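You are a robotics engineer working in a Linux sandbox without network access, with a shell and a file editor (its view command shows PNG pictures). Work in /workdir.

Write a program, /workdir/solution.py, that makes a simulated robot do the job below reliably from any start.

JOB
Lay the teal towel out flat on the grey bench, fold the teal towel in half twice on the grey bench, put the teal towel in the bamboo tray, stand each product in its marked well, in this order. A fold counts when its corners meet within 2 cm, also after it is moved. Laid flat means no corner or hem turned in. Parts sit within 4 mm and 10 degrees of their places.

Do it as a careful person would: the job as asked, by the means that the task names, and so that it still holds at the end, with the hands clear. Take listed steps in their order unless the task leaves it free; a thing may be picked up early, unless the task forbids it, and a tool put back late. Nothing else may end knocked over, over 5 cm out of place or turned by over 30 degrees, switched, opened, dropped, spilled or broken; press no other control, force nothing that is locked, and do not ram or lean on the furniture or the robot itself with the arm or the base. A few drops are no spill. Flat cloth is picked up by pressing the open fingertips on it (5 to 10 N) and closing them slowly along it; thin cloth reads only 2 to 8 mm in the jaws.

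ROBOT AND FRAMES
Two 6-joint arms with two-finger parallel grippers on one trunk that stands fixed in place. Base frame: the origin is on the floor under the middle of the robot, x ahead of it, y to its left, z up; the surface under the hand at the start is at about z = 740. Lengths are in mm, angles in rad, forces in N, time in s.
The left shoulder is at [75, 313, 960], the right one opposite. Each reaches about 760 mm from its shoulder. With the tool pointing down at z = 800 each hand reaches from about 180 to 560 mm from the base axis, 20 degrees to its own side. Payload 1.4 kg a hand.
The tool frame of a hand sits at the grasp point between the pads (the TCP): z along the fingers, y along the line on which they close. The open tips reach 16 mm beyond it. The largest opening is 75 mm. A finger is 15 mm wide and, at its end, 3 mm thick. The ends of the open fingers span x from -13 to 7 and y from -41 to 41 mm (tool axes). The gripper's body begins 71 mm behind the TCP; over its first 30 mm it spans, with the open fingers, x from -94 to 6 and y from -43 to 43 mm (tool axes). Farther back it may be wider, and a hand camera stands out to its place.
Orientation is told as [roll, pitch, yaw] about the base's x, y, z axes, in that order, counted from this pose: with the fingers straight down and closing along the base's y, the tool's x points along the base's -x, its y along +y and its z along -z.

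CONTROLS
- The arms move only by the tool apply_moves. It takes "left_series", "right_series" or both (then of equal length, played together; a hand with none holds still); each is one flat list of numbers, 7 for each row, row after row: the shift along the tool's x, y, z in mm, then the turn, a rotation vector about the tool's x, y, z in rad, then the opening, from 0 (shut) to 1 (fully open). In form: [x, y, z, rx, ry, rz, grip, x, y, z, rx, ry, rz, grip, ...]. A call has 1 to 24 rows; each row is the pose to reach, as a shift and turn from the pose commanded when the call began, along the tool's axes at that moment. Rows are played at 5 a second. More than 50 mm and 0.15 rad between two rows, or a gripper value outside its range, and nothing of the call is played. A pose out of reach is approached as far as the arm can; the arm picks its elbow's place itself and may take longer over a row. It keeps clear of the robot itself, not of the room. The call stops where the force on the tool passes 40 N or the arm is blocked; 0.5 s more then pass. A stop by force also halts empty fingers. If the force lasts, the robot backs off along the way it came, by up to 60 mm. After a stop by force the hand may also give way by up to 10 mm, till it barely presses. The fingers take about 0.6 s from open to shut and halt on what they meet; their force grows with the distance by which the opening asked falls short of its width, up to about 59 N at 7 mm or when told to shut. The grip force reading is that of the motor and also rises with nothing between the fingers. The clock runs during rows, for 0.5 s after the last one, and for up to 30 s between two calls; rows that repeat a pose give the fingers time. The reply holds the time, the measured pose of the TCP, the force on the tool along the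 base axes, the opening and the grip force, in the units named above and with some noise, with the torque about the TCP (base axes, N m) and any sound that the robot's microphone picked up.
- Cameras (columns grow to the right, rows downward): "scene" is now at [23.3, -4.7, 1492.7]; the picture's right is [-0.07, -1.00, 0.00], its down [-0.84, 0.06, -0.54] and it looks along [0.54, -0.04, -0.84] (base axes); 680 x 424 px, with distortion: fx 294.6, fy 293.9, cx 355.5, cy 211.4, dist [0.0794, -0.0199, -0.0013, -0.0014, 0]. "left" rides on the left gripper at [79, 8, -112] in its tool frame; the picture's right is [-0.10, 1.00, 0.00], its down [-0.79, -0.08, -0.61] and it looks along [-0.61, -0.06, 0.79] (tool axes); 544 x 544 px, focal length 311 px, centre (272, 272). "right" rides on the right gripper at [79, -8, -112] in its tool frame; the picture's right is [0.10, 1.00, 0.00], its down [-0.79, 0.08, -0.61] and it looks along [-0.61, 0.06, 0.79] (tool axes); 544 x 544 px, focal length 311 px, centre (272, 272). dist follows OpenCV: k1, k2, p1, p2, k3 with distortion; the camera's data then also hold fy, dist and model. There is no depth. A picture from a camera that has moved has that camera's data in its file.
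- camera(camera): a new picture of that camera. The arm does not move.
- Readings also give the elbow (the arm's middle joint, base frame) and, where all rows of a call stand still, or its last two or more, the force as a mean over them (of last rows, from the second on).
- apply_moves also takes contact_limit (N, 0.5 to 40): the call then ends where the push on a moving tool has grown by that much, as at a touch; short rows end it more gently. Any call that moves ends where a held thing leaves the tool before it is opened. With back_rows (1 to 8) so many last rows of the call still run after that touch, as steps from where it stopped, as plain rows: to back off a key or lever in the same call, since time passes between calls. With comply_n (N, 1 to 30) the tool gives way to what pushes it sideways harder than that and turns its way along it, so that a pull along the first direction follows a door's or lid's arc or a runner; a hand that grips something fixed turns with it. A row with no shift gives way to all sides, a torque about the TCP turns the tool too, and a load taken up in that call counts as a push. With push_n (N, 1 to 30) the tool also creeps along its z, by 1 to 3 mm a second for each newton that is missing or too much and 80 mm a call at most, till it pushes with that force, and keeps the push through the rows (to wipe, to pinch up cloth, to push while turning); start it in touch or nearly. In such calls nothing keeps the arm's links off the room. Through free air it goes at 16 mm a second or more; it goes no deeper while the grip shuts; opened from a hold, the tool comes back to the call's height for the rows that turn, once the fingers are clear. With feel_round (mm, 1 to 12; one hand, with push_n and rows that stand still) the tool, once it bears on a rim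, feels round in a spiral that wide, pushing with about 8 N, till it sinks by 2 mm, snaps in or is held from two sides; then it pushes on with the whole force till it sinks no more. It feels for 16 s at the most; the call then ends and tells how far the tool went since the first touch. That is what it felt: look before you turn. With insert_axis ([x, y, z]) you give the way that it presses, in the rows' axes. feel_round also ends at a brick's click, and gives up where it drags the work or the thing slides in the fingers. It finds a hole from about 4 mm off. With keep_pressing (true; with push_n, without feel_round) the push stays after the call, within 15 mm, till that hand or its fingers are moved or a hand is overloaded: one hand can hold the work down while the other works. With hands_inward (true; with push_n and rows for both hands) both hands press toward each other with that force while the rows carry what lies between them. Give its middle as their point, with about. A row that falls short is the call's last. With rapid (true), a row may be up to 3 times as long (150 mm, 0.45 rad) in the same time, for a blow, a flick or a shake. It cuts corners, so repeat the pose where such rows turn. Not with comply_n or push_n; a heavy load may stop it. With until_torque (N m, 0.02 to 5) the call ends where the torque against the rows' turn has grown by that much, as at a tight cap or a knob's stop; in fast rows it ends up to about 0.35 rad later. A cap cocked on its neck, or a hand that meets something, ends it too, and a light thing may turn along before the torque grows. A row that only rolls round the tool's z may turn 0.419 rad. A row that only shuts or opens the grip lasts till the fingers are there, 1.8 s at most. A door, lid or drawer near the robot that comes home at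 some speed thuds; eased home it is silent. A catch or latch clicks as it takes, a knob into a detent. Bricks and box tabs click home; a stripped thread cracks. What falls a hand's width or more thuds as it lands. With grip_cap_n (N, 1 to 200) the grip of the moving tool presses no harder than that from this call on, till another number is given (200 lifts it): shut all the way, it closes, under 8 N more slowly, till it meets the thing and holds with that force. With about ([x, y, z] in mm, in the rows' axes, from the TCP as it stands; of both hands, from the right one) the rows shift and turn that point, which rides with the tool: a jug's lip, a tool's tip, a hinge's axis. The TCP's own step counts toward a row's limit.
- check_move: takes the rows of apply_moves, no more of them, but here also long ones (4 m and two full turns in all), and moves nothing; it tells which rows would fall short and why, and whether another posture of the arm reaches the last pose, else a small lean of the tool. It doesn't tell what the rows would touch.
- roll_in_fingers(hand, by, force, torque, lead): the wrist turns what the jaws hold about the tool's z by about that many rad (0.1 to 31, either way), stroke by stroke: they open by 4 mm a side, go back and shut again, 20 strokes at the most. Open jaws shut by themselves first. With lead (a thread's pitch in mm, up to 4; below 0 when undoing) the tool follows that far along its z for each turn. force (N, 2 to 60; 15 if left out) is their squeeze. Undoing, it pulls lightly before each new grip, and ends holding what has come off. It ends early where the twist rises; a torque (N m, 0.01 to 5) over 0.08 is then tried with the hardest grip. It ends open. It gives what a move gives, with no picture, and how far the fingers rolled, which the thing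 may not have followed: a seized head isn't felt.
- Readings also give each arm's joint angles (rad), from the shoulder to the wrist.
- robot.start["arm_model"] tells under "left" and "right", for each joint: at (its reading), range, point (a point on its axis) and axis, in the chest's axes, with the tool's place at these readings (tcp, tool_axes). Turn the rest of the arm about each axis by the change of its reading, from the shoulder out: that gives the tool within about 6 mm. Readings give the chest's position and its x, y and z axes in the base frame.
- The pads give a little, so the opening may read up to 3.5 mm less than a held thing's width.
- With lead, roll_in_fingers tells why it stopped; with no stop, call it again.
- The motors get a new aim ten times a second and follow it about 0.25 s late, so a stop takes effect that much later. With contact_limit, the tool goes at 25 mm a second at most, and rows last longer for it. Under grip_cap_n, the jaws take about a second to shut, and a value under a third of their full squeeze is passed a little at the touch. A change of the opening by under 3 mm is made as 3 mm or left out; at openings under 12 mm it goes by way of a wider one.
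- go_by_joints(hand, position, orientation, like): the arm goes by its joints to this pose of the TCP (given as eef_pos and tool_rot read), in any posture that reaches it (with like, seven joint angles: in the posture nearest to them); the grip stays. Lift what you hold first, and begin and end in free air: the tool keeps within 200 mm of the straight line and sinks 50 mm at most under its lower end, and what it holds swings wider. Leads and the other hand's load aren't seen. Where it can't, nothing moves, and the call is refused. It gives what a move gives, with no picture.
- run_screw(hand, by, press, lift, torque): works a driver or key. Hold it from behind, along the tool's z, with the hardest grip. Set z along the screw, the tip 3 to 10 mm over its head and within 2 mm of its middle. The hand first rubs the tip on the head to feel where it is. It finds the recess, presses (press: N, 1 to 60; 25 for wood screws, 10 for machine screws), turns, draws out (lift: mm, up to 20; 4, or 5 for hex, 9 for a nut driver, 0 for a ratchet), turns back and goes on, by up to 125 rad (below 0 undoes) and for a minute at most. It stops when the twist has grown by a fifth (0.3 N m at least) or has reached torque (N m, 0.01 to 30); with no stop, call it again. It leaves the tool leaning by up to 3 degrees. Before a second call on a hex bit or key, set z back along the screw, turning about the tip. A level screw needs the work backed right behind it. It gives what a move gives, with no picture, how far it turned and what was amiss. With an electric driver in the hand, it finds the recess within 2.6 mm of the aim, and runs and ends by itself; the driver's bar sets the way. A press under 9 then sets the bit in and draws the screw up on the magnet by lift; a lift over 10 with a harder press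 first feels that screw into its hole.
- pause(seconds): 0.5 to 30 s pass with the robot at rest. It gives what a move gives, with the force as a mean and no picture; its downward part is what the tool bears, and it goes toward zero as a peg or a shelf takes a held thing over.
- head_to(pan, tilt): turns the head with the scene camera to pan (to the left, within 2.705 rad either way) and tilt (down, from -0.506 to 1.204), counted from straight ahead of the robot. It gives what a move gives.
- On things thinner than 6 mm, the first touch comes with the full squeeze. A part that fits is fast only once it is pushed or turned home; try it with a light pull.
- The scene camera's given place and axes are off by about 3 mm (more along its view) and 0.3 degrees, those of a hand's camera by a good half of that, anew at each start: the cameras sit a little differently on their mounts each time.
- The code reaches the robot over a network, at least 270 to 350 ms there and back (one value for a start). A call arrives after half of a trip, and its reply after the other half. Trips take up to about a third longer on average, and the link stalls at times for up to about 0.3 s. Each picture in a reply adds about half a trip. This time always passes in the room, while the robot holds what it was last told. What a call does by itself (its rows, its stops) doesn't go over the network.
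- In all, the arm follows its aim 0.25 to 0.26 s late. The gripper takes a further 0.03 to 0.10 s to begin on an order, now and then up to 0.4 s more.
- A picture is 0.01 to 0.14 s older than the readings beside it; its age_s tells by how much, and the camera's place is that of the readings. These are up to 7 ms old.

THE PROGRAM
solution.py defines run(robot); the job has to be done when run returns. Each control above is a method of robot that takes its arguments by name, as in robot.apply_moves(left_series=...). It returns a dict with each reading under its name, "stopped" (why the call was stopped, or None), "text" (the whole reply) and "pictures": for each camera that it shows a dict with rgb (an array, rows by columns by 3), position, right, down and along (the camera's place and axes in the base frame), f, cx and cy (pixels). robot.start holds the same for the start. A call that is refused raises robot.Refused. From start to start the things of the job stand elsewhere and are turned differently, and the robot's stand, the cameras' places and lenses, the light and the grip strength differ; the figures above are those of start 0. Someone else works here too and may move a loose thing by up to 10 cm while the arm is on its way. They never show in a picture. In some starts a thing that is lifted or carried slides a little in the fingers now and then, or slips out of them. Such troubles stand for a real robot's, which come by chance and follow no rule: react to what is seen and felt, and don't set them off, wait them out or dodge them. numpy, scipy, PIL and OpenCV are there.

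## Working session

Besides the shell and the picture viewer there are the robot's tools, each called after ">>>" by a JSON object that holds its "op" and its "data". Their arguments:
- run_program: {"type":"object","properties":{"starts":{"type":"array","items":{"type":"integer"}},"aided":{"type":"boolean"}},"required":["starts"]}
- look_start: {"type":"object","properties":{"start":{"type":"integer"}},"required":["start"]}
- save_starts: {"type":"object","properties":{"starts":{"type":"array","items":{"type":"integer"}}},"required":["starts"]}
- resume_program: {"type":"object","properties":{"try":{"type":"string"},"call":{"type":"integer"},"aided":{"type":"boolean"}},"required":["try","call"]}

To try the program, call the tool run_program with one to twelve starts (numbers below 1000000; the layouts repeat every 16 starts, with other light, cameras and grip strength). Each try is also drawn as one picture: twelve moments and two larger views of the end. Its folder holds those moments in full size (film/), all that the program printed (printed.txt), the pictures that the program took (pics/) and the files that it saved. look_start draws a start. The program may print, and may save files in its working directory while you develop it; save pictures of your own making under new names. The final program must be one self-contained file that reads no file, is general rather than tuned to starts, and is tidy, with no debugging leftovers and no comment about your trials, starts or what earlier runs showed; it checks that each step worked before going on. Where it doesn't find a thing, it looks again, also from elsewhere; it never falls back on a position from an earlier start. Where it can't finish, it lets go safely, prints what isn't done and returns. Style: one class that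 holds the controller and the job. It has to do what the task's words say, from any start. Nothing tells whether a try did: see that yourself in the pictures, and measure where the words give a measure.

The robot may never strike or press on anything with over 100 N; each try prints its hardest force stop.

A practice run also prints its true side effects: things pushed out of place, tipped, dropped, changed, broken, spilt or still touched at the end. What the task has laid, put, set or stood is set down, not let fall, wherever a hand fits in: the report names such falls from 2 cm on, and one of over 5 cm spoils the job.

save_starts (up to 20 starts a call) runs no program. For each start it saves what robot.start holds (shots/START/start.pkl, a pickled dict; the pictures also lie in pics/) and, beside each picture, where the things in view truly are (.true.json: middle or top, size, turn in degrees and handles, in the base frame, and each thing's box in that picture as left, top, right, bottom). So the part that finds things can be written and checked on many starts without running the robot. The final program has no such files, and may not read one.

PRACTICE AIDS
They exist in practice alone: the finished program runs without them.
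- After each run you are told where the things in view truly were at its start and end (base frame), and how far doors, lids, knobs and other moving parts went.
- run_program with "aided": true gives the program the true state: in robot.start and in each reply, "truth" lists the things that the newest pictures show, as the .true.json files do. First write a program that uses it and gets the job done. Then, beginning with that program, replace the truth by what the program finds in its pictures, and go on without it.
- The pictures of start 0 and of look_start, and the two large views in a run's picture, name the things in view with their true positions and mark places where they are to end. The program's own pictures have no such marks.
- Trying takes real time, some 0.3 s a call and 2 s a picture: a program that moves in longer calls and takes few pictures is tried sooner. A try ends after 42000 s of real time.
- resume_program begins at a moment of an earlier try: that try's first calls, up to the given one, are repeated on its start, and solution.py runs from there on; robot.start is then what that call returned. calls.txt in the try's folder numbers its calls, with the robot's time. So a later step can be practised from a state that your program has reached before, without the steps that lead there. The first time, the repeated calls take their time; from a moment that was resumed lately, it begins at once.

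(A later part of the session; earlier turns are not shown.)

```bash
cd /workdir && cat src/b_arm.py src/c_see.py; grep -n "locate" src/*.py dev/dbg.py dev/hooks.py tmp/fl.py | cut -c1-150
```

```text
class Unfinished(Exception):
    """A step of the job can't be completed."""


class Job:
    """The controller of the two arms and the job that it does."""

    def __init__(self, robot):
        self.robot = robot
        self.reading = robot.start
        self.errors = {hand: np.zeros(10) for hand in HANDS}  # of the joints' readings, see arm_joints
        self.mounts = {camera: np.zeros(6) for camera in HANDS + ("scene",)}
        self.sent = {hand: self.read_pose(hand) for hand in HANDS}  # the commanded poses, in the readings' terms
        self.opening = {hand: OPEN for hand in HANDS}
        self.things = {}    # name: (x, y, yaw)
        self.products = {}  # name: middle and axis, as last seen
        self.stood = set()  # the products that are in their wells
        self.head = robot.start["head pan, tilt"]
        self.taken_at = None  # where the left hand can set down the product that it holds
        self.trails = 0     # how often the towel has been trailed over the bench
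        self.hung_far = False  # whether the hem by which the towel last hung lies on the far side
        self.lane = 0.0     # y of the middle of the free strip of bench in front of the robot

    # -------------------------------------------------------------- poses

    def read_pose(self, hand):
        angles = self.reading[hand + "_tool_rot"]
        return np.array(self.reading[hand + "_eef_pos"]), Rotation.from_euler("xyz", angles).as_matrix() @ TOOL_DOWN

    def true_pose(self, hand, p, R):
        """Where the tool truly is when it reads as (p, R)."""
        pivots, axes, shares, _ = arm_joints(hand, p, R)
        for pivot, twist in zip(pivots[::-1], turn(axes * (shares @ self.errors[hand])[:, None])[::-1]):
            p, R = pivot + twist @ (p - pivot), twist @ R
        return p, R

    def as_read(self, hand, p, R):
        """How the tool reads when it truly is at (p, R)."""
        read_p, read_R = p, R
        for _ in range(4):
            true_p, true_R = self.true_pose(hand, read_p, read_R)
            read_p, read_R = read_p + p - true_p, turn(rotvec(R @ true_R.T @ read_R))
        return read_p, read_R

    def pose(self, hand):
        return self.true_pose(hand, *self.read_pose(hand))

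    def aim(self, hand, shift=(0, 0, 0)):
        """The commanded pose, shifted."""
        p, R = self.true_pose(hand, *self.sent[hand])
        return p + shift, R

    def tips(self, hand):
        p, R = self.pose(hand)
        return p + TIP * R[:, 2]

    def gap(self, hand):
        return self.reading[hand + "_finger_gap"]

    def room(self, hand, p, R):
        """How well a pose keeps clear of the joint limits, the robot's deck and the bench; below zero it doesn't."""
        balls, radii = BALLS[:, :3] @ R.T + p, BALLS[:, 3]
        deck = np.maximum(balls[:, 0] - DECK[0], balls[:, 2] - DECK[1]) - radii
        return min(arm_joints(hand, *self.as_read(hand, p, R))[3], deck.min() / 2, (balls[:, 2] - radii - BENCH).min())

    def apart(self, poses):
        """How far the wrists keep from each other with the hands at these poses, or else where they are."""
        a, b = (wrist_balls(hand, *self.as_read(hand, *poses.get(hand, self.aim(hand)))) for hand in HANDS)
        return (np.linalg.norm(a[:, None, :3] - b[:, :3], axis=2) - a[:, 3:] - b[:, 3]).min()

    def eased(self, hand, tips, R):
        """The pose with the fingertips at tips and, of the orientations near R that have room, the nearest."""
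        out = bearing(np.asarray(tips) - arm_base(hand))
        best = (-np.inf, None)
        for twist, lean in sorted(product((0, 6, -6, 12, -12, 20, -20), (0, 7, -7, 14, -14, 21, 28, 36, 45)),
                                  key=np.linalg.norm):
            pose = by_tips(tips, leaning(turn(np.radians(twist) * UP) @ R, out, lean))
            room = self.room(hand, *pose)
            if room > 3:
                return pose
            best = max(best, (room, pose), key=lambda option: option[0])
        return best[1]

    def station(self, spots):
        """Poses for the hands' (fingertips, orientation): eased, and leaning inwards if the wrists would meet."""
        for lean in range(0, 36, 5):
            middle = np.mean([tips for tips, _ in spots.values()], 0)
            poses = {hand: self.eased(hand, tips, leaning(R, bearing(middle - tips), lean))
                     for hand, (tips, R) in spots.items()}
            if len(poses) == 1 or self.apart(poses) > 35:
                break
        return poses

    # -------------------------------------------------------------- moving

    def play(self, rows, **options):
        """Play each hand's rows of (position, rotation, opening in mm). Tells whether they all ran."""
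        for first in range(0, len(next(iter(rows.values()))), 24):
            series = {}
            for hand, own in rows.items():
                origin, frame = self.sent[hand]
                numbers = series[hand + "_series"] = []
                for p, R, self.opening[hand] in own[first:first + 24]:
                    p, R = self.sent[hand] = self.as_read(hand, p, R)
                    numbers += np.r_[(p - origin) @ frame, rotvec(frame.T @ R), self.opening[hand] / OPEN].tolist()
            self.reading = self.robot.apply_moves(**series, **options)
            ran = not self.reading["stopped"] and "out of reach" not in self.reading["text"]
            if not ran or "push_n" in options:
                self.sent.update({hand: self.read_pose(hand) for hand in rows})
            if not ran:
                return False
        return True

    def move(self, paths, step=40, opening=None, rest=1, **options):
        """Move the hands together, each through its list of poses, in rows of at most step mm."""
        rows = {hand: [self.aim(hand)] for hand in paths}
        for poses in zip(*paths.values()):
            legs = {hand: (*rows[hand][-1], p - rows[hand][-1][0], rotvec(R @ rows[hand][-1][1].T))
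                    for hand, (p, R) in zip(paths, poses)}
            count = 1 + int(max(max(np.linalg.norm(shift) / step, np.linalg.norm(twist) / 0.13)
                                for _, _, shift, twist in legs.values()))
            for hand, (p, R, shift, twist) in legs.items():
                rows[hand] += [(p + shift * i / count, turn(twist * i / count) @ R) for i in range(1, count + 1)]
        return self.play({hand: [(*pose, self.opening[hand] if opening is None else opening)
                                 for pose in own[1:] + own[-1:] * rest] for hand, own in rows.items()}, **options)

    def shift(self, hands, by, **options):
        return self.move({hand: [self.aim(hand, by)] for hand in hands}, **options)

    def carry(self, stations, **options):
        """Move through stations, each the (fingertips, orientation) of every hand that moves."""
        poses = [self.station(spots) for spots in stations]
        return self.move({hand: [pose[hand] for pose in poses] for hand in poses[0]}, **options)

    def travel(self, poses, **options):
        """Take the hands to these poses by a way that passes over everything on the bench. Where the arms are
        stopped, they back away from the robot and from each other and try again."""
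        for _ in range(3):
            stations = [{} for _ in range(6)]
            for hand, (p, R) in poses.items():
                start, start_R = self.aim(hand)
                start, end = start + TIP * start_R[:, 2], p + TIP * R[:, 2]
                middle_R = halfway(start_R, R)
                if np.linalg.norm(rotvec(R @ start_R.T)) > 2:  # the short way round may pass the wrist's stop
                    middle_R = facing(bearing((start + end) / 2 - arm_base(hand)), 20)
                turns = start_R, halfway(start_R, middle_R), middle_R, halfway(middle_R, R), R
                for station, tips, own_R in zip(stations, np.linspace(start, end, 5), turns):
                    station[hand] = at_height(tips, max(tips[2], SAFE - TIP)), own_R
                stations[-1][hand] = end, R
            self.carry(stations, **options)
            off = max(np.linalg.norm(self.tips(hand) - tips) for hand, (tips, _) in stations[-1].items())
            if 12 < off < 35:
                self.sent.update({hand: self.read_pose(hand) for hand in poses})
                self.carry(stations[-1:], **options)
            if off < 35:
                return True
            for hand in poses:
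                ahead = np.clip(310 - self.pose(hand)[0][0], -20, 35)
                self.shift([hand], (ahead, 35 * SIDE[hand], 20), step=15)
        return False

    def park(self, hands=HANDS):
        """Move the hands out of the scene camera's view of the bench."""
        places = {hand: np.array([260, 470 * SIDE[hand], 960]) for hand in hands}
        poses = {hand: (p, facing()) for hand, p in places.items() if np.linalg.norm(self.pose(hand)[0] - p) > 20}
        if poses:
            self.travel(poses, step=46)

    # -------------------------------------------------------------- pictures

    def look(self, camera):
        """A new picture, white-balanced on the bench, with the camera's true place."""
        picture = self.robot.camera(camera=camera)["pictures"][camera]
        view = {
            "camera": camera,
            "given": (np.array(picture["position"], float),
                      np.array([picture[axis] for axis in ("right", "down", "along")], float).T),
            "focal": np.array([picture["f"], picture.get("fy", picture["f"])]),
            "centre": np.array([picture["cx"], picture["cy"]]) - 0.5,
            "dist": picture.get("dist", [0] * 5),
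            "slack": np.zeros(6),
        }
        rgb = np.asarray(picture["rgb"], "f4")
        clear = np.ones(rgb.shape[:2], "u1")
        if camera in HANDS:
            view["read"] = self.read_pose(camera)
        self.aim_camera(view)
        for hand in HANDS:
            for part in self.arm_parts(hand, hand == camera):
                if hand == camera or ((part - view["eye"]) @ view["axes"][:, 2]).min() > 20:
                    cv2.fillConvexPoly(clear, cv2.convexHull(project(view, part).astype("i4")), 0)
        view["clear"] = clear.astype("f4")
        pixels = project(view, ground(200, 900, -500, 500, BENCH, 8))
        colours = sample(rgb, pixels)[sample(view["clear"], pixels) > 0.99]
        if len(colours) < 20:
            colours = rgb.reshape(-1, 3)
        darkest = colours.min(1)
        view["rgb"] = rgb / np.median(colours[darkest >= 0.8 * np.percentile(darkest, 95)], 0).clip(20)
        return view

    def overlook(self):
        """A picture of the whole bench with the hands out of the way."""
        self.park()
        return self.look("scene")

    def arm_parts(self, hand, own_view):
        """Points whose convex hulls cover the arm; for its own camera only the gripper."""
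        p, R = self.pose(hand)
        half = self.gap(hand) / 2
        parts = [[(x, y, z) for x in (12, -96) for y in (-46, 46) for z in (-66, -130)]]
        for side in (-1, 1):
            parts.append([(x, side * (half + y), 17) for x in (6, -8) for y in (-2, 4)]
                         + [(x, side * (half + y), z) for x in (12, -82) for y in (-2, 27) for z in (-48, -72)])
        parts = [np.array(part) @ R.T + p for part in parts]
        if not own_view:
            joints = [*arm_joints(hand, p, R)[0][1:5], R @ [-44, 0, -110] + p]
            links = [(*pair, 48) for pair in zip(joints, joints[1:])] + [(joints[3], R @ [92, 0, -115] + p, 24)]
            ball = unit(np.indices((3, 3, 3)).reshape(3, -1).T - 1.0)
            parts += [np.r_[a + radius * ball, b + radius * ball] for a, b, radius in links]
        return parts

    def aim_camera(self, view):
        """Set the view's eye and axes from its given place and the calibration, and for a hand its true pose."""
        eye, axes = view["given"]
        camera = view["camera"]
        mount = self.mounts[camera]
        if camera in HANDS:
            p, R = view["read"]
            true_p, true_R = self.true_pose(camera, p, R)
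            eye, axes = true_p + true_R @ R.T @ (eye - p), true_R @ R.T @ axes
        view["eye"] = eye + axes @ mount[:3] + view["slack"][:3]
        view["axes"] = turn(view["slack"][3:]) @ axes @ turn(mount[3:])
        if camera in HANDS:
            twist = turn(view["slack"][3:])
            view["tool"] = eye + view["slack"][:3] + twist @ (true_p - eye), twist @ true_R

    # -------------------------------------------------------------- fitting edge models to pictures

    def trace(self, view, spots, across, span, contrast=None):
        """Search span pixels to each side of these spots for an edge with the given contrast, or with any. Gives
        the edges' pixels, their strengths (0 where there is none), and where the spot is in plain view."""
        step = max(0.5, span / 20)
        offsets = np.arange(-span - 3 * step, span + 3.1 * step, step)
        pixels = spots[:, None] + offsets[:, None] * across[:, None]
        if ("light", step) not in view:
            view["light", step] = cv2.GaussianBlur(view["rgb"] ** 2, (0, 0), 1.4 * step)
        light = sample(view["light", step], pixels)
        clear = sample(view["clear"], pixels) > 0.99
        rise = (light[:, 4:] - light[:, :-4]) * (clear[:, 4:] & clear[:, :-4])[..., None]
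        if contrast is None:
            weight = 0.7 / (light[:, 5:-1] + light[:, 1:-5] + 0.03)
            steps = [np.linalg.norm(weight * part, axis=2) for part in (rise[:, :-2], rise[:, 1:-1], rise[:, 2:])]
        else:
            steps = [(contrast[:, None] * part).sum(2) for part in (rise[:, :-2], rise[:, 1:-1], rise[:, 2:])]
        before, peak, after = steps
        offsets, rows = offsets[3:-3], np.arange(len(spots))
        strong = (peak >= before) & (peak > after) & (peak > 0.05) & (before > 0) & (after > 0)
        enough = 0.6 if contrast is None else 0.3
        best = (strong * np.minimum(peak, enough) * (1 - 0.5 * (offsets / span) ** 2)).argmax(1)
        before, peak, after = before[rows, best], peak[rows, best], after[rows, best]
        shift = offsets[best] + step / 2 * (before - after) / np.minimum(before - 2 * peak + after, -1e-6)
        visible = clear[:, len(offsets) // 2 + 3]
        return spots + shift[:, None] * across, peak * (strong[rows, best] & visible), visible

    def match_edges(self, view, name, span):
        """Search for a thing's expected edges; gives points, pixels and directions, and how many are in view."""
        candidates, normals, contrast, coarse = EDGES[name]
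        if view["camera"] == "scene":
            span = min(span, 4)
        pose = self.things[name]
        candidates, normals = placed(pose, candidates), placed((0, 0, pose[2]), normals)
        spots = project(view, candidates)
        along = project(view, candidates[:, 0] + 0.1 * np.cross(UP, normals)) - spots[:, 0]
        across = unit(along[:, ::-1] * [1, -1])
        across *= np.sign(((project(view, candidates[:, 0] + 0.1 * normals) - spots[:, 0]) * across).sum(1))[:, None]
        outermost = np.arange(len(spots)), (spots * across[:, None]).sum(2).argmax(1)
        pixels, strength, visible = self.trace(view, spots[outermost], across, span, contrast)
        visible &= coarse | (span <= 8)
        if name == "bench" and view["camera"] == "scene":
            visible &= normals[:, 0] > -0.5  # the robot's own deck hides the near edge
        found = visible & (strength > 0)
        return candidates[outermost][found], pixels[found], across[found], visible.sum()

    def fit(self, views, names, spans, calibrate=(), still=False, slack=1.0):
        """Fit the named things' edges to the views, by moving the things (unless they are still), each view's
        camera within its slack, and the cameras to calibrate. Gives each view's share of edges that match."""
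        hands = [hand for hand in HANDS if hand in calibrate]
        blocks = {name: (self.things[name], np.array([30, 30, 10]) * (1e-5 if still else 1)) for name in names}
        for i, view in enumerate(views):
            blocks[i] = view["slack"], slack * np.repeat([1, 0.003], 3)
        for camera in calibrate:
            blocks["mount", camera] = self.mounts[camera], np.repeat([1.2, 0.002] if camera in HANDS else [2, 0.003], 3)
        for hand in hands:
            blocks["joints", hand] = self.errors[hand], [0.02, 0.05, 0.06, 0.07, 0.04, 0.04] + [0.015] * 4
        ends = np.cumsum([len(values) for values, _ in blocks.values()])
        columns = {key: slice(end - len(blocks[key][0]), end) for key, end in zip(blocks, ends)}
        prior = np.diag(1 / np.concatenate([sigma for _, sigma in blocks.values()]) ** 2)
        for hand in hands:  # the joints' errors mostly cancel out at the fingertips
            p = np.array([400, 300 * SIDE[hand], 780])
            pivots, axes, shares, _ = arm_joints(hand, p, facing())
            shift = np.cross(axes, p - pivots).T @ shares / 5
            prior[columns["joints", hand], columns["joints", hand]] += shift.T @ shift
        counts = np.zeros((len(views), len(names), 2))
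        for span in spans:
            matches = {(i, name): self.match_edges(view, name, span) for i, view in enumerate(views) for name in names}
            for _ in range(3):
                system = prior.copy()
                slope = prior @ np.concatenate([values * (key not in names) for key, (values, _) in blocks.items()])
                steps = {name: self.things[name].copy() for name in names}
                for (i, name), (points, pixels, across, visible) in matches.items():
                    error, rows = self.edge_errors(views[i], i, name, points, pixels, across, calibrate)
                    jacobian = np.zeros((len(error), len(prior)))
                    for key, part in rows.items():
                        jacobian[:, columns[key]] = part
                    weight = (1 + (error / (0.3 * span)) ** 2) ** -2 / (0.6 * span) ** 2
                    system += jacobian.T @ (jacobian * weight[:, None])
                    slope += jacobian.T @ (weight * error)
                    counts[i, names.index(name)] = (abs(error) < 1).sum(), visible
                change = np.linalg.solve(system, -slope)
                for key, (values, _) in blocks.items():
                    values += change[columns[key]]
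                for view in views:
                    self.aim_camera(view)
                for (i, name), (points, *rest) in matches.items():
                    matches[i, name] = placed(self.things[name], relative(steps[name], points)), *rest
        return counts[..., 0].sum(1) / np.maximum(counts[..., 1].sum(1), 40)

    def lock_on(self, view, names):
        """A first guess at an arm's errors: of several tries, the one whose edges fit its picture best."""
        hand, best = view["camera"], (-1, None)
        for pitch in np.radians([0, -3, 3]):
            for side in np.radians([0, -2.5, 2.5]):
                self.errors[hand][:] = np.r_[-0.45 * side, 0.7 * pitch, -0.9 * pitch, 1.2 * pitch, side, np.zeros(5)]
                self.mounts[hand][:] = view["slack"][:] = 0
                self.aim_camera(view)
                share = self.fit([view], names, (24, 14, 8, 5, 3), [hand], still=True)[0]
                if share > best[0]:
                    best = share, self.errors[hand].copy()
        self.errors[hand][:] = best[1]
        self.mounts[hand][:] = view["slack"][:] = 0
        self.aim_camera(view)
        return best[0]

    def edge_errors(self, view, index, name, points, pixels, across, calibrate):
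        """How far the points lie from their edges, in pixels, and how that changes with each block of unknowns."""
        error, *nudged = (((project(view, points + d) - pixels) * across).sum(1)
                          for d in np.vstack([np.zeros(3), 0.01 * np.eye(3)]))
        push = (np.array(nudged) - error).T / 0.01
        twist = np.cross(points - view["eye"], push)
        spin = np.radians(np.cross(points - at_height(self.things[name], 0), push)[:, 2])
        rows = {name: np.c_[push[:, :2], spin], index: -np.c_[push, twist]}
        camera = view["camera"]
        if camera in calibrate:
            rows["mount", camera] = -np.c_[push @ view["axes"], twist @ view["axes"]]
            if camera in HANDS:
                pivots, axes, shares, _ = arm_joints(camera, *view["read"])
                rows["joints", camera] = -(np.cross(points[:, None] - pivots, push[:, None]) * axes).sum(2) @ shares
        return error, rows

    # -------------------------------------------------------------- finding the furniture

    def find_bench(self, view):
        """The bench's pose, from its far edge and its two side edges."""
        grid = ground(450, 1400, -1000, 1000, BENCH, 4)
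        grey = sample(view["rgb"], project(view, grid)).min(2) > 0.5
        grey = cv2.morphologyEx(grey.astype("u1"), cv2.MORPH_OPEN, np.ones((9, 9)))
        outline = max(cv2.findContours(grey, cv2.RETR_EXTERNAL, cv2.CHAIN_APPROX_NONE)[0], key=cv2.contourArea)[:, 0]
        outline = grid[outline[:, 1], outline[:, 0]]
        best = (0, None)
        for yaw in np.arange(-20, 20.5, 0.5):
            x, y, _ = placed((0, 0, -yaw), outline).T
            xs, ys = np.arange(400, 800, 4), np.arange(-300, 300, 4)
            far = (abs(x - 425 - xs[:, None]) < 8).sum(1)
            sides = (abs(abs(y - ys[:, None]) - 595) < 8).sum(1)
            if far.max() + sides.max() > best[0]:
                centre = placed((0, 0, yaw), [xs[far.argmax()], ys[sides.argmax()], 0])
                best = far.max() + sides.max(), np.array([centre[0], centre[1], yaw])
        return best[1]

    def find_wooden(self, view, name):
        """The pose of the tray or the caddy that fits a level view of the bench best, near the last one if any."""
        scale = 0.4

        def detail(rgb):
            log = np.log(rgb.astype("f4") + 0.06)
            layers = np.dstack([log.mean(2), 1.5 * (log[..., 0] - log[..., 1]), 1.5 * (log[..., 2] - log[..., 1])])
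            wide = 12 if name == "caddy" else 30
            return cv2.GaussianBlur(layers, (0, 0), 2 * scale) - cv2.GaussianBlur(layers, (0, 0), wide * scale)

        size = 270 if name == "caddy" else 370
        window = (100, 1000, -750, 650)
        if name in self.things:
            window = self.things[name][[0, 0, 1, 1]] + np.array([-1, 1, -1, 1]) * (size / 2 + 115)
        grid = ground(*window, CADDY_TOP, 1 / scale)
        level = detail(sample(view["rgb"], project(view, grid), 0.8))
        patch = ground(-size / 2, size / 2, -size / 2, size / 2, 0, 1 / scale)
        best = (-1, None)
        for yaw in range(0, 360 if name == "caddy" else 90, 5):
            x, y, _ = np.moveaxis(placed((0, 0, -yaw), patch), -1, 0)
            model = np.full(patch.shape, 0.9)
            model[(abs(x) < 100) & (abs(y) < 65) if name == "caddy" else np.maximum(abs(x), abs(y)) < 120] = WOOD
            for well_x, well_y, radius, colour in WELLS.values() if name == "caddy" else ():
                model[np.hypot(x - well_x, y - well_y) < radius] = WOOD / 2
                model[(abs(x - well_x) < 25.5) & (abs(y - label_row(well_y)) < 6)] = colour
            _, score, _, (column, row) = cv2.minMaxLoc(cv2.matchTemplate(level, detail(model), cv2.TM_CCORR_NORMED))
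            if score > best[0]:
                best = score, np.array([*(grid[row, column, :2] + size / 2), yaw], float)
        return best[1]

    # -------------------------------------------------------------- calibrating

    def viewpoint(self, hand, target, distance, yaw=0, tilt=20, roll=0):
        """A pose from which the hand's camera sees the target clear of the fingers; yaw counts from the arm."""
        R = facing(bearing(target - arm_base(hand)) + yaw, tilt, roll)
        return target - R @ (distance * np.array([-0.22, 0, 0.975]) + [79, 8 * SIDE[hand], -112]), R

    def follow(self, view, name):
        """Find the tray or the caddy anew, unless it fits the picture better where it was. Tells whether it fits."""
        guesses = [(self.find_wooden(view, name), 0)]
        if name in self.things:
            guesses.append((self.things[name], 0.05))
        fits = []
        for self.things[name], favour in guesses:
            fits.append((self.fit([view], [name], (4, 4, 2))[0] + favour, self.things[name]))
        self.things[name] = max(fits, key=lambda fit: fit[0])[1]
        return self.fit([view], [name], (4, 2))[0] > 0.45 - 0.025 * len(self.stood)  # the products hide edges

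    def survey(self, names=("tray", "caddy")):
        """Find the tray or the caddy in the scene camera's picture, if need be with the head turned aside."""
        pan, tilt = self.head
        known = {name: pose.copy() for name, pose in self.things.items()}
        for aside in (0, 0.3, -0.3):
            if aside:
                self.reading = self.robot.head_to(pan=pan + aside, tilt=tilt)
            view = self.overlook()
            if "bench" not in self.things:
                known["bench"] = self.things["bench"] = self.find_bench(view)
            missing = [name for name in names if not self.follow(view, name)]
            if not missing:
                break
            self.things = {name: pose.copy() for name, pose in known.items()}
        if aside:
            self.reading = self.robot.head_to(pan=pan, tilt=tilt)
        if missing:
            raise Unfinished(f"the {missing[0]} isn't to be seen")
        return view

    def calibrate(self):
        """Measure both arms' errors and the cameras' mounts from a few pictures of the furniture."""
        views = [self.survey()]
        self.fit(views, FURNITURE, (4, 4, 2))
        targets = {"left": at_height(self.things["caddy"], 760), "right": at_height(self.things["tray"], 760)}
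        angles = {"left": [(340, 0, 35, 0), (280, -60, 20, 30), (280, 60, 20, -30)],
                  "right": [(330, 0, 10, 0), (300, 80, 10, -20), (320, -40, 20, 20)]}
        for i in range(3):
            self.travel({hand: self.viewpoint(hand, targets[hand], *angles[hand][i]) for hand in HANDS})
            for hand in HANDS:
                views.append(self.look(hand))
                if i == 0:
                    self.lock_on(views[-1], FURNITURE)
        return self.fit(views, FURNITURE, (14, 8, 5, 3, 2, 2), HANDS + ("scene",))

src/a_head.py:209:def locate(view, pixels, z):
tmp/fl.py:18:        for k,c in enumerate(locate(v,project(v,v['c']),744)): cv2.circle(im,(int((g[0,0,1]-c[1])/step),int((g[0,0,0]-c[0])/step)),2,[(0,
```

```bash
cd /workdir && cat src/d_towel.py src/d_wares.py
```

```text
    # -------------------------------------------------------------- seeing the towel

    def towel_outline(self, view, z=CLOTH - 1, folded=False):
        """The towel's outline at height z, anticlockwise in steps of 1 mm, and which of it is in plain view."""
        light = cv2.GaussianBlur(view["rgb"], (0, 0), 0.7) ** 2
        grid = ground(160, 900, -680, 520, z, 1.0)
        pixels = project(view, grid)
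        red, green, blue = np.moveaxis(sample(light, pixels), -1, 0)
        clear = sample(view["clear"], pixels) > 0.99
        teal, sheen = ((green > ratio * red + 0.01) & (blue > 0.53 * green) & (blue < 1.4 * green) & clear
                       for ratio in (1.75, 1.2 if folded else 1.75))
        teal = cv2.morphologyEx(teal.astype("u1"), cv2.MORPH_OPEN, np.ones((3, 3)))
        teal = cv2.morphologyEx(teal, cv2.MORPH_CLOSE, np.ones((41, 41))) & sheen  # cloth seen aslant looks pale
        outlines = cv2.findContours(teal, cv2.RETR_EXTERNAL, cv2.CHAIN_APPROX_NONE)[0]
        if not outlines or max(map(cv2.contourArea, outlines)) < 400:
            return None, None
        cells = max(outlines, key=cv2.contourArea)[::-1, 0]
        plain = cv2.erode(clear.astype("u1"), np.ones((7, 7)))[cells[:, 1], cells[:, 0]]
        points = gaussian_filter1d(grid[cells[:, 1], cells[:, 0]], 1.5, axis=0, mode="wrap")
        run = np.r_[0, np.linalg.norm(np.diff(points, axis=0), axis=1).cumsum()]
        steps = np.arange(0, run[-1])
        return np.array([np.interp(steps, run, column) for column in points.T]).T, np.interp(steps, run, plain) > 0.5

    def towel_corners(self, view, z=CLOTH - 1, folded=False):
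        """The outline's corners as (point, inward bearing, merit), the most like a free corner of the towel first."""
        outline, plain = self.towel_outline(view, z, folded)
        if outline is None:
            return []
        ahead, behind = (unit(np.roll(outline, n, 0) - outline) for n in (-18, 18))
        bend = np.degrees(np.arctan2(np.cross(ahead, behind)[:, 2], (ahead * behind).sum(1))) % 360
        corners = []
        for i in np.flatnonzero((bend == minimum_filter1d(bend, 25, mode="wrap")) & (bend < 140)):
            sides, lengths = [], []
            for way in (1, -1):
                index = (i + way * np.arange(5, 70)) % len(outline)
                seen = outline[index[:np.r_[plain[index], False].argmin()]]
                if len(seen) >= 10:
                    middle = seen[:20].mean(0)
                    along = np.linalg.svd(seen[:20] - middle)[2][0]
                    along *= np.sign(along @ (middle - outline[i]))
                    sides.append((middle, along))
                    lengths.append(np.r_[abs(np.cross(along, seen - middle)[:, 2]) < 3, False].argmin())
            if len(sides) == 2:
                (a, u), (b, v) = sides
                angle = (bearing(v) - bearing(u)) % 360
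                point = a + u * np.cross(b - a, v)[2] / np.cross(u, v)[2] if 30 < angle < 150 else outline[i]
                blunt = np.linalg.norm(outline - point, axis=1).min()
                merit = min(lengths) / 2 - 0.7 * max(0, abs(angle - 90) - 8) - 5 * max(0, blunt - 3)
                corners.append((point if blunt < 8 else outline[i], bearing(u) + angle / 2, merit))
        return sorted(corners, key=lambda corner: -corner[2])

    def towel_quad(self, view, layers=1):
        """The outline's four outermost points (near right, far right, far left, near left), the lengths of the
        sides that start at them, and the outline's share of the open towel's area."""
        outline, _ = self.towel_outline(view, BENCH + 4 * min(layers, 3))
        if outline is None:
            raise Unfinished("the towel isn't to be seen")
        angle = squared(cv2.minAreaRect(outline[:, :2].astype("f4"))[2])
        quad = np.array([outline[(outline @ heading(angle + a)).argmax()] for a in (-135, -45, 45, 135)])
        sides = np.linalg.norm(quad - np.roll(quad, -1, 0), axis=1)
        return quad, sides, cv2.contourArea(outline[:, :2].astype("f4")) / TOWEL ** 2

    def towel_end(self, view, near, outward, across, height):
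        """Where the towel's side, seen from beside it, ends in the outward direction; None if not near the point.
        The end is measured in a plane that faces the camera, so that its height matters little."""
        outline, plain = self.towel_outline(view, BENCH + 2, True)
        if outline is None:
            return None
        axes, origin = np.array([outward, across, UP]), at_height(near, BENCH)
        points, eye = (outline - origin) @ axes.T, axes @ (view["eye"] - origin)
        end = 0
        for window in (70, 32):
            side = points[abs(points[:, 0] - end + window) < window / 2, 1].min(initial=99)
            sight = np.array([0, side - eye[1], height - eye[2]])
            profile = eye + (points - eye) * ((sight @ sight) / ((points - eye) @ sight))[:, None]
            reach = np.where(np.hypot(profile[:, 1] - side, profile[:, 2] - height) < 16, profile[:, 0], -999)
            end = reach.max()
        return near + end * outward + side * across if np.hypot(end, side) < 60 and plain[reach.argmax()] else None

    def layer_corners(self, view, quad, index):
        """The layers' corners at one corner of the folded towel, from a view straight down on it: the outline's
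        corners there and, last, the corner of the top layer. None if they aren't to be seen."""
        grid = ground(-100, 35, -100, 35, 0, 0.5)
        axes = corner_axes(quad, index)
        log = np.log(sample(view["rgb"], project(view, quad[index] + grid @ axes)) + 0.03)
        red, green, blue = np.moveaxis(cv2.GaussianBlur(log, (0, 0), 1.3), -1, 0)
        teal = (green - red > 0.12) & (green - blue < 0.4) & (green - blue > -0.25)
        teal = cv2.morphologyEx(teal.astype("u1"), cv2.MORPH_OPEN, np.ones((3, 3)))
        if not teal[60:130, 60:130].any():
            return None
        gx, gy = (cv2.Sobel(green - cv2.GaussianBlur(green, (0, 0), 3), -1, i, 1 - i) for i in (1, 0))
        lines = np.linalg.norm(cv2.GaussianBlur(np.dstack([gx * gx - gy * gy, 2 * gx * gy]), (0, 0), 2), axis=2)
        plain = cv2.distanceTransform(teal & (lines < 9 * np.median(lines[teal > 0])), cv2.DIST_L2, 5) > 8.5
        faces, pieces = (cv2.connectedComponents(mask.astype("u1"))[1] for mask in (plain, teal))
        top, whole = (grid[labels == np.bincount(labels[60:130, 60:130].ravel(), minlength=2)[1:].argmax() + 1]
                      for labels in (faces, pieces))
        if not len(top):
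            return None
        ends = np.array([whole[(whole @ heading(angle)).argmax()] for angle in range(-5, 96, 5)])
        around = quad[index] + (ends[1:-1, None] + [4 * heading(angle) for angle in range(0, 360, 45)]) @ axes
        sharp = ((np.linalg.norm(ends[2:] - ends[:-2], axis=1) < 4) & (ends[1:-1].min(1) > -50)
                 & (sample(view["clear"], project(view, around)) > 0.99).all(1))
        return quad[index] + np.r_[ends[1:-1][sharp], [top[(top @ heading(45)).argmax()] + (5.5, 3.5, 0)]] @ axes

    def flap_on_top(self, view, quad, index):
        """Whether edges show on the stack's top behind its loose corners, as where one of them is turned back."""
        pixels = project(view, quad[index] + ground(-125, -40, -125, -25, 0, 1) @ corner_axes(quad, index))
        green = np.log(sample(view["rgb"], pixels)[..., 1] + 0.03)
        clear = cv2.erode((sample(view["clear"], pixels) > 0.99).astype("u1"), np.ones((13, 13))) > 0
        return (abs(cv2.GaussianBlur(green, (0, 0), 1) - cv2.GaussianBlur(green, (0, 0), 3))[clear] > 0.05).sum() > 250

    # -------------------------------------------------------------- seeing the products
    # A product's pose is six numbers: its middle, and its axis from foot to cap.

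    def likeness(self, view, name, blur):
        """A map of the view's edges (by their doubled angle) and of how much it has the colour of a product's cap."""
        if "edges" not in view:
            smooth = cv2.GaussianBlur(np.log(view["rgb"] + 0.1).astype("f4"), (0, 0), 0.8)
            smooth += smooth - smooth.mean(2, keepdims=True)  # steps in colour count double
            gx, gy = (cv2.Sobel(smooth, -1, i, 1 - i) / 8 for i in (1, 0))
            tensor = np.dstack([(gx * gx - gy * gy).sum(2), (2 * gx * gy).sum(2)])
            tensor /= (np.linalg.norm(tensor, axis=2, keepdims=True) + 0.02 ** 2) ** 0.8
            view["edges"] = tensor * cv2.erode(view["clear"], None)[..., None]
        off = np.linalg.norm(chroma(view["rgb"]) - chroma(SHAPES[name][3]), axis=2)
        colour = view["clear"] * (view["rgb"].max(2) > 0.3) / (1 + (off / 0.2) ** 4)
        return cv2.GaussianBlur(np.dstack([view["edges"], colour]).astype("f4"), (0, 0), blur)

    def product_scores(self, view, likeness, name, poses):
        """How well a view bears out each of these poses of a product: both its sides, its ends and its cap's colour."""
        points, directions, faces, inside = product_model(name)
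        middles, axes = poses[:, :3], unit(poses[:, 3:])
        towards = unit(view["eye"] - middles)
        across = unit(np.cross(towards, axes))
        frames = np.stack([across, np.cross(axes, across), axes], 1)
        pixels, ahead, within = (project(view, middles[:, None] + own @ frames)
                                 for own in (points, points + 0.5 * directions, inside))
        dx, dy = np.moveaxis(ahead - pixels, -1, 0)
        length = np.hypot(dx, dy) + 1e-6
        edges = sample(likeness, pixels)
        strength = (edges[..., 0] * (dy * dy - dx * dx) - edges[..., 1] * 2 * dx * dy) / length ** 2
        weights = length * (faces * (towards * axes).sum(1, keepdims=True) >= 0)
        whole, *parts = ((strength * weights)[:, i].sum(1) / weights[:, i].sum(1) for i in np.s_[:, :7, 7:14, 14:])
        return (0.5 * whole + 0.8 * np.min(parts, 0)) * (0.1 + sample(likeness, within)[..., 2].mean(1))

    def surface(self, points):
        """The height of the caddy or the bench under these points."""
        own = relative(self.things["caddy"], points)
        return np.where((abs(own[:, :2]) < (100, 65)).all(1), CADDY_TOP, BENCH)

    def product_prior(self, name, poses):
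        """How much a fit counts at these poses of a product: it is mostly upright and never sunk in wood, and the
        caddy's many edges can pass for it."""
        rise = unit(poses[:, 3:])[:, 2]
        in_well = (rise > 0.995) & (np.linalg.norm(poses[:, :3] - self.seat(name)[:3], axis=1) < 6)
        by_caddy = (abs(relative(self.things["caddy"], poses[:, :3])[:, :2]) < (122, 87)).all(1)
        loose = (underside(name, poses) > self.surface(poses[:, :3]) - 8) * (1 + 0.3 * (rise > 0.85) - 0.35 * by_caddy)
        return np.where(in_well, 1.5 + (name in self.stood), loose)

    def fit_product(self, views, name, poses, spreads):
        """From these first guesses, the product's pose that fits the views best, and its score in each view. The
        spreads are the sizes of the changes to try, round by round."""
        chance = np.random.default_rng(0)
        for spread in spreads:
            maps = [self.likeness(view, name, max(0.5, spread * (0.3 if view["camera"] == "scene" else 0.9)))
                    for view in views]
            for _ in range(3):
                scores = np.hstack([[self.product_scores(view, likeness, name, poses[i:i + 2000])
                                     for view, likeness in zip(views, maps)] for i in range(0, len(poses), 2000)])
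                order = np.argsort(-scores.sum(0) * self.product_prior(name, poses))
                best, score = poses[order[0]], scores[:, order[0]]
                cells = np.round(poses[order[:3000], :3] / (2 * spread))
                poses = poses[order[np.sort(np.unique(cells, axis=0, return_index=True)[1])[:int(6 + 10 * spread)]]]
                changes = chance.normal(0, spread, (len(poses) * 60, 6)) * np.repeat([1, 0.04], 3)
                changes[::3, 3:] = 0
                poses = np.r_[poses, np.tile(poses, (60, 1)) + changes * chance.uniform(0.2, 1, (len(changes), 1))]
        return np.r_[best[:3], unit(best[3:])], score

    def find_product(self, views, name):
        """Search the bench for a product that stands or lies; gives its pose and its score in each view."""
        radius, height = SHAPES[name][:2]
        spots = ground(240, 800, -200, 600, 0, 5).reshape(-1, 3)
        spots[:, 2] = self.surface(spots)
        guesses = np.array([np.c_[spots + middle * UP, np.tile(axis, (len(spots), 1))] for middle, axis in
                            [(6 + height / 2, UP)] + [(3 + radius, heading(angle)) for angle in range(0, 360, 20)]])
        caps = guesses[..., :3] + (height / 2 - 4) * guesses[..., 3:]
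        cue = 0
        for view in views:
            cues = sample(self.likeness(view, name, 4), np.array([project(view, row) for row in caps]))
            cue += cues[..., 2] * np.linalg.norm(cues[..., :2], axis=-1) ** 0.5
        order = np.argsort(-cue)
        guesses = np.concatenate([own[order[i, :800 if i else 6000]] for i, own in enumerate(guesses)])
        known = [self.seat(name), self.products.get(name, guesses[0])]
        return self.fit_product(views, name, np.r_[known, guesses], (4, 2.5, 1.2))

    def refine_product(self, view, name, guess, freedom):
        """Fit a product's outline to a view; the rows of freedom are the likely changes of the guessed pose.
        Gives the pose and how well its sides, its foot and its cap match."""
        amounts = np.zeros(len(freedom))
        for span in (6, 4, 3, 2, 2):
            pose = guess + amounts @ freedom
            points, normals, parts = product_outline(name, pose, view["eye"])
            spots = project(view, points)
            push = np.stack([project(view, points + 0.01 * d) - spots for d in np.eye(3)], 1) / 0.01
            across = unit((normals[..., None] * push).sum(1))
            pixels, strength, visible = self.trace(view, spots, across, span)
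            colours = sample(view["rgb"], np.array([pixels - 3 * across, pixels + 3 * across]))
            inside, outside = np.linalg.norm(chroma(colours) - chroma(SHAPES[name][3]), axis=2)
            strength *= (parts != 1) | (inside < outside + 0.12)  # the foot has the cap's colour
            error, push = ((spots - pixels) * across).sum(1), (push * across[:, None]).sum(2)
            jacobian = np.c_[push, push * ((points - pose[:3]) @ pose[3:])[:, None]] @ freedom.T
            weight = (strength > 0) * (1 + (error / (0.5 * span)) ** 2) ** -2 / (0.6 * span) ** 2
            amounts -= np.linalg.solve(np.eye(len(freedom)) + jacobian.T @ (jacobian * weight[:, None]),
                                       amounts + jacobian.T @ (weight * error))
        pose = guess + amounts @ freedom
        matches = np.bincount(parts, np.tanh(4 * strength) / (1 + error ** 2), 3)
        shares = (matches + 1) / (np.bincount(parts, visible, 3) + 3)
        return np.r_[pose[:3], unit(pose[3:])], (shares + 0.05).prod() ** (1 / 3) - 0.05

    def see_product(self, view, name, guess, freedom, reach, cost):
        """The best outline fit from first guesses within reach of this one: across it, along it and in depth.
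        Each mm that a fit lies off the guess costs it so much of its score."""
        ray = unit(guess[:3] - view["eye"])
        across = unit(np.cross(guess[3:], ray))
        axes = np.c_[[across, np.cross(ray, across), ray], np.zeros((3, 3))]
        fits = [self.refine_product(view, name, guess + shift @ axes, freedom)
                for shift in product(*(range(-size, size + 1, 4) for size in reach))]
        return max(((pose, score - cost * np.linalg.norm(pose - guess)) for pose, score in fits), key=lambda f: f[1])

    def hide_products(self, view, before=None):
        """Leave out the parts of a view that the products cover: all of them, or those that stand before one."""
        rim = np.array([heading(angle) for angle in range(0, 360, 30)])
        distances = {name: np.linalg.norm((pose[:3] - view["eye"])[:2]) for name, pose in self.products.items()}
        for name, pose in self.products.items():
            radius, height = SHAPES[name][:2]
            points = np.r_[(radius + 2) * rim - height / 2 * UP, (radius + 2) * rim + (height / 2 + 2) * UP]
            points = pose[:3] + points @ swing(UP, pose[3:]).T
            ahead = ((points - view["eye"]) @ view["axes"][:, 2]).min() > 10
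            if ahead and distances[name] < distances.get(before, np.inf):
                cv2.fillConvexPoly(view["clear"], cv2.convexHull(project(view, points).astype("i4")), 0)

    def see_caddy(self, view):
        """Fit the caddy to a close view, in which the products hide a part of it. Tells whether it was found."""
        start, clear = self.things["caddy"], view["clear"].copy()
        self.hide_products(view)
        for shift in sorted(product(range(-12, 13, 6), repeat=2), key=np.linalg.norm):
            self.things["caddy"], view["slack"] = start + [*shift, 0], np.zeros(6)
            self.aim_camera(view)
            if self.fit([view], ["caddy"], (8, 8, 5, 3, 2), slack=3)[0] > 0.6:
                break
            self.things["caddy"] = start
        view["clear"] = clear
        return self.things["caddy"] is not start
```

```bash
cd /workdir && cat src/f_wares.py src/g_place.py
```

```text
    # -------------------------------------------------------------- planning for the products

    def seat(self, name):
        """The pose of a product that stands in its well."""
        return np.r_[placed(self.things["caddy"], (*WELLS[name][:2], WELL_FLOOR + SHAPES[name][1] / 2)), UP]

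    def seated(self, name):
        off = self.products[name] - self.seat(name)
        return np.hypot(*off[:2]) < 7 and off[2] < 8 and np.linalg.norm(off[3:]) < 0.15

    def grasp(self, name, pose, spin, tilt):
        """The hand's pose on a product, tilted against the product's axis and spun about it. A product whose well
        is hard to reach is held nearer to the fingertips."""
        radius, height = SHAPES[name][:2]
        towards = bearing(pose[3:] if pose[5] < 0.7 else pose[:3] - arm_base("left"))
        R = swing(UP, pose[3:]) @ facing(towards + spin, tilt)
        reach = np.linalg.norm((self.seat(name)[:3] - arm_base("left"))[:2])
        p = pose[:3] + (max(32, height - 30) - height / 2) * pose[3:] - np.clip((reach - 650) / 5, 0, 7) * R[:, 2]
        lowest = p[2] + (hand_balls(2 * radius + 18)[:12, :3] @ R[2]).min()
        return p + max(0, max(BENCH, underside(name, pose)) + 4 - lowest) * UP, R

    def clearances(self, name, pose, tilts, others):
        """For each tilt and spin of the hand on a product: how clear it is of each of the other (name, pose) and,
        last, of the furniture and of the arm's own limits. Beyond 15 mm the plainer grasp is the better one."""
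        table = np.full((len(tilts), len(SPINS), len(others) + 2), -99.0)
        balls = hand_balls(2 * SHAPES[name][0] + 18)
        for (i, tilt), (k, spin) in product(enumerate(tilts), enumerate(SPINS)):
            p, R = self.grasp(name, pose, spin, tilt)
            if arm_joints("left", p, R)[3] < -8 or abs(R[2, 1]) > np.hypot(*pose[3:5]) * pose[5] + 0.05:
                continue
            points = balls[:, :3] @ R.T + p
            outside = abs(relative(self.things["caddy"], points - BENCH * UP)) - (100, 65, CADDY_TOP - BENCH)
            distances = []
            for other, other_pose in others:
                along = (points - other_pose[:3]) @ other_pose[3:]
                across = np.linalg.norm(points - other_pose[:3] - along[:, None] * other_pose[3:], axis=1)
                distances.append(np.hypot((abs(along) - SHAPES[other][1] / 2).clip(0),
                                          (across - SHAPES[other][0]).clip(0)) + 99 * (other == name))
            distances.append(np.minimum(np.linalg.norm(outside.clip(0), axis=1), points[:, 2] - BENCH - 8)
                             + 15 * (np.arange(len(balls)) < 24))  # the fingers' ends have to get close
            clear = np.r_[(np.array(distances) - balls[:, 3]).min(1), min(15, 1.5 * self.room("left", p, R))]
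            table[i, k] = clear - (1 - R[0, 0] ** 2) - abs(tilt) / 30
        return table

    def plan(self, names):
        """The next of these products to take, in the order that keeps the hand clearest to the end: that clearance,
        the product, and the grasp's spin and tilt."""
        others = [(name, pose) for name in SHAPES for pose in (self.products[name], self.seat(name))]
        tables = {name: [self.clearances(name, pose, TILTS, others) for pose in (self.products[name], self.seat(name))]
                  for name in names}

        @cache
        def best(waiting):
            there = [(name in names and name not in waiting) == bool(i % 2) for i, (name, _) in enumerate(others)]
            options = []
            for name in waiting:
                pick, place = (overall(table[..., there + [True, True]]) for table in tables[name])
                clear = np.minimum(pick.max(1), place.max(1))
                rest = best(waiting - {name})[0] if len(waiting) > 1 else 0
                options.append((np.exp(-clear.max() / 4) + rest, clear.max(), name,
                                SPINS[pick[clear.argmax()].argmax()], TILTS[clear.argmax()]))
            return min(options)

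        return best(frozenset(names))[1:]

    def destination(self, name, tilt, direct):
        """The pose in which a product held at this tilt is put down, the hand's orientation there, and whether that
        is directly in its well. If not, it is a free spot from which the product can be taken anew."""
        def clear(pose, tilts):
            return overall(self.clearances(name, pose, tilts, list(self.products.items())))

        radius, height = SHAPES[name][:2]
        pose = self.seat(name)
        direct = direct and clear(pose, [tilt]).max() > TIGHT - 3
        if not direct:
            spot = max(((x, self.lane + y) for x in (380, 450) for y in (70, 10)), key=lambda spot: min(
                120, *(np.linalg.norm(other[:2] - spot) for other in self.products.values())))
            onward = clear(pose, TILTS).max(1)
            poses = [np.r_[spot, BENCH + radius, heading(angle)] for angle in range(0, 360, 30)]
            pose = max([np.r_[spot, BENCH + height / 2, UP]] + poses, key=lambda pose: min(
                clear(pose, [tilt]).max(), np.minimum(clear(pose, TILTS).max(1), onward).max()))
        return pose, self.grasp(name, pose, SPINS[clear(pose, [tilt]).argmax()], tilt)[1], direct

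    # -------------------------------------------------------------- handling the products

    def view_from(self, target, index):
        """The left hand camera's picture of a target from one of three sides."""
        far = np.linalg.norm((target - arm_base("left"))[:2]) > 480
        self.travel({"left": self.viewpoint("left", target, *(FAR_VIEWS if far else NEAR_VIEWS)[index])}, opening=OPEN)
        return self.look("left")

    def search(self, views, name):
        """Find a product, adding views of it till enough of them agree, or of other parts of the bench."""
        places = [(420, 420), (420, 130), (620, 420), (400, -80), (620, 0), (300, 300)]
        aimed = 0
        while True:
            pose, scores = self.find_product(views, name)
            agreeing = (scores[1:] > 0.12).sum()
            if agreeing >= 2 - (name in self.stood) + (pose[5] < 0.99) or aimed == 5 or not places:
                return pose, scores
            likely = agreeing or aimed < 1 + 2 * (name in self.stood)
            views.append(self.view_from(pose[:3] if likely else at_height(places.pop(0), CADDY_TOP), aimed % 3))
            aimed += bool(likely)

    def survey_products(self):
        """Find the caddy and the products, each product in two pictures of the left hand's camera if possible."""
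        views = [self.survey(["caddy"])]
        loose = [self.products[name] if self.products else self.find_product(views, name)[0]
                 for name in SHAPES if name not in self.stood]
        if loose:
            views += [self.view_from(np.median(loose, 0)[:3], i) for i in range(3)]
        for i in range(3):
            views.append(self.view_from(at_height(self.things["caddy"], CADDY_TOP), i))
            if self.products:
                self.see_caddy(views[-1])
        if not self.products:
            self.fit(views, FURNITURE, (14, 8, 5, 3, 2, 2), ["left"])
        for name in SHAPES:
            pose, scores = self.search(views, name)
            self.products[name] = righted(pose)
            self.stood.discard(name)
            if self.seated(name) and scores[1:].max() > 0.12:
                self.stood.add(name)
            self.robot.found(name, pose, scores)

    def lower(self, point, goal, tolerance):
        """Bring a point that rides with the left hand down to a goal. Friction holds the joints back alike whenever
        they arrive from above, so each correction is a new descent. Tells whether nothing was in the way."""
        for _ in range(5):
            p, R = self.pose("left")
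            error = goal - p - R @ point
            if np.linalg.norm(error * [1, 1, 0.25]) < tolerance:
                break
            if np.linalg.norm(self.aim("left")[0] - p) > 18 or not self.move(
                    {"left": [self.aim("left", error + 18 * UP), self.aim("left", error)]}, step=10):
                return False
        return True

    def sight(self, name, reach):
        """Correct the pose of the product that is about to be taken. Tells whether it is there and leans as thought."""
        view, guess = self.look("left"), self.products[name]
        self.hide_products(view, name)
        freedom = np.diag([5, 5, 1.5 + 3.5 * guess[5], 0.1, 0.1, 0.02])
        pose, score = self.see_product(view, name, guess, freedom[:3 if guess[5] == 1 else 6], (reach, reach, 4), 0.011)
        if score < 0.45 and reach > 4:  # it may lean more than it seemed to
            near = guess + np.random.default_rng(0).normal(size=(3000, 6)) @ freedom * 1.2
            other = self.refine_product(view, name, self.fit_product([view], name, near, (2.5, 1.2))[0], freedom)
            if other[1] > max(0.5, score + 0.15):
                pose, score = other
        self.robot.p('SIGHT', name, pose - guess, round(score, 2))
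        if score > 0.27:
            self.products[name] = righted(pose)
        return score > 0.27 and np.linalg.norm(pose[3:] - guess[3:]) < 0.15

    def grips(self, name):
        """Whether the fingers are shut on the product's body."""
        return self.holds("left") and abs(self.gap("left") + 1.2 - 2 * SHAPES[name][0]) < 3

    def pick(self, name, spin, tilt):
        """Take a product and lift it. Gives its pose in the tool's frame, or None if the hand stays empty."""
        radius, height = SHAPES[name][:2]
        p, R = self.grasp(name, self.products[name], spin, tilt)
        above = self.products[name][2] + max(radius, height / 2 * self.products[name][5]) - p[2] + 25
        if not self.travel({"left": (p + above * UP, R)}, opening=2 * radius + 18):
            return None
        if not self.sight(name, 12) or self.seated(name):
            return None
        p, R = self.grasp(name, self.products[name], spin, tilt)
        self.move({"left": [(p + (above - 4) * UP, R)]}, rest=0)
        for check in (True, False):
            if not self.lower(np.zeros(3), p, 1.8) or check and not self.sight(name, 4):
                return None
            p = self.grasp(name, self.products[name], spin, tilt)[0]
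        self.play({"left": [(*self.aim("left"), 0)] * 4}, grip_cap_n=GRIP)
        held = in_tool(self.pose("left"), self.products[name]) * [1, 0, 1, 1, 0, 1]
        self.taken_at = self.aim("left")
        if self.grips(name):
            self.shift(["left"], 60 * UP, step=12)
        if self.grips(name):
            return held
        self.set_down(self.taken_at)
        return None

    def set_down(self, pose):
        """Lower the left hand towards a pose till what it holds comes to rest, and let go."""
        if self.holds("left"):
            p, R = pose
            if np.linalg.norm((self.aim("left")[0] - p)[:2]) > 8:
                self.travel({"left": (p + 65 * UP, R)}, step=30)
            while p[2] - 10 < self.aim("left")[0][2] > self.pose("left")[0][2] - 9:
                if not self.shift(["left"], -6 * UP, step=3):
                    break
        self.set_opening(["left"], min(OPEN, self.gap("left") + 19))

    def see_held(self, view, name, held):
        """How a product lies in the fingers now, in the tool's frame; it may have slid or swung in them."""
        p, R = view["tool"]
        self.products[name] = in_base((p, R), held)
        self.hide_products(view, name)
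        fits = [(self.products[name], 0.33)]
        for angle in (0, 0.12, -0.12, 0.25, -0.25):
            guess = in_base((p, turn(angle * R[:, 1]) @ R), held)
            pivot = np.r_[np.cross(R[:, 1], guess[:3] - p), np.cross(R[:, 1], guess[3:])]
            freedom = np.r_[np.c_[R.T * [[4], [1.5], [4]], np.zeros((3, 3))], [pivot * (0.05 if angle else 0.015)],
                            [np.r_[0, 0, 0, R[:, 1] * 0.03]]]
            pose, score = self.see_product(view, name, guess, freedom, (0, 20, 8), 0.005)
            fits.append((pose, score - 0.8 * np.linalg.norm(pose[3:] @ R - held[3:])))
        self.products[name], score = max(fits, key=lambda fit: fit[1])
        self.robot.p('HELD', in_tool((p, R), self.products[name]) - held, round(score, 2))
        return in_tool((p, R), self.products[name])

    def approach(self, name, held, aside):
        """Bring the held product to just above its well, by the camera. Gives its pose in the tool's frame and the
        point that its foot is aimed at, or None for that if something has changed and it has to begin again."""
        for above in (20, 3):
            view = self.look("left")
            before, held = held, self.see_held(view, name, held)
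            if not self.see_caddy(view):
                self.survey(["caddy"])
                return held, None
            if np.linalg.norm(held[3:] - before[3:]) > 0.06:
                return held, None
            if above == 3 and np.linalg.norm(held - before) < 3:
                held = (held + before) / 2
            foot = held[:3] - SHAPES[name][1] / 2 * held[3:]
            (p, R), (seen_p, seen_R) = self.pose("left"), view["tool"]
            well = at_height(self.seat(name), CADDY_TOP)
            self.robot.note(name, seen_p + seen_R @ foot - well, seen_R @ held[3:], held, 0, view["slack"])
            well += p + R @ foot - seen_p - seen_R @ foot + placed((0, 0, bearing(-R[:, 0])), (*aside, 0))
            if not self.lower(foot, well + above * UP, 0.6 if above == 3 else 2.5):
                return held, None
        return held, well

    def place(self, name, held):
        """Stand the held product in its well, or else set it down elsewhere. Tells whether it is in the well."""
        for aside in NUDGES + (None,):
            pose, R, direct = self.destination(name, np.degrees(np.arctan2(-held[3], -held[5])), bool(aside))
            R = swing(R @ held[3:], pose[3:]) @ R
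            if not direct:
                self.taken_at = pose[:3] - R @ held[:3], R
                break
            self.travel({"left": (pose[:3] - R @ held[:3] + 58 * UP, R)}, step=30)
            if not self.grips(name):
                break
            held, well = self.approach(name, held, aside)
            if well is not None:
                self.robot.note(name)
                self.shift(["left"], -20 * UP, step=3)
                depth = well[2] - underside(name, in_base(self.pose("left"), held))
                self.robot.p('DEPTH', depth)
                if depth > 8 and self.grips(name):
                    self.set_opening(["left"], 2 * SHAPES[name][0] + 18)
                    self.products[name] = self.seat(name)
                    self.stood.add(name)
                    return True
        self.set_down(self.taken_at)
        self.products[name] = in_base(self.taken_at, held)
        return False

    def stand(self, waiting):
        """Take one of the waiting products to its well. Gives its name, and whether all is still as it was seen."""
        clear, name, spin, tilt = self.plan(waiting)
        if clear < TIGHT:
            table = overall(self.clearances(name, self.products[name], ANY_TILTS, list(self.products.items())))
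            clear, tilt, spin = table.max(), ANY_TILTS[table.max(1).argmax()], SPINS[table.max(0).argmax()]
        self.robot.p('PLAN', name, clear, spin, tilt)
        if clear < TIGHT - 10:
            return name, False
        axis = self.products[name][3:]
        held = self.pick(name, spin, tilt)
        known = np.linalg.norm(self.products[name][3:] - axis) > 0.15 if held is None else self.place(name, held)
        self.shift(["left"], 70 * UP, step=15)
        self.robot.done(name, tilt, known)
        return name, known

    def stand_products(self):
        """Stand every product in its well."""
        tries, known = dict.fromkeys(SHAPES, 0), False
        while True:
            if not known or len(self.stood) == len(SHAPES):
                self.survey_products()
            missing = [name for name in SHAPES if name not in self.stood]
            if not missing:
                return
            if min(tries[name] for name in missing) >= 8:
                raise Unfinished("not in its well: " + ", ".join(missing))
            name, known = self.stand([name for name in missing if tries[name] < min(map(tries.get, missing)) + 3])
            tries[name] += 1
```

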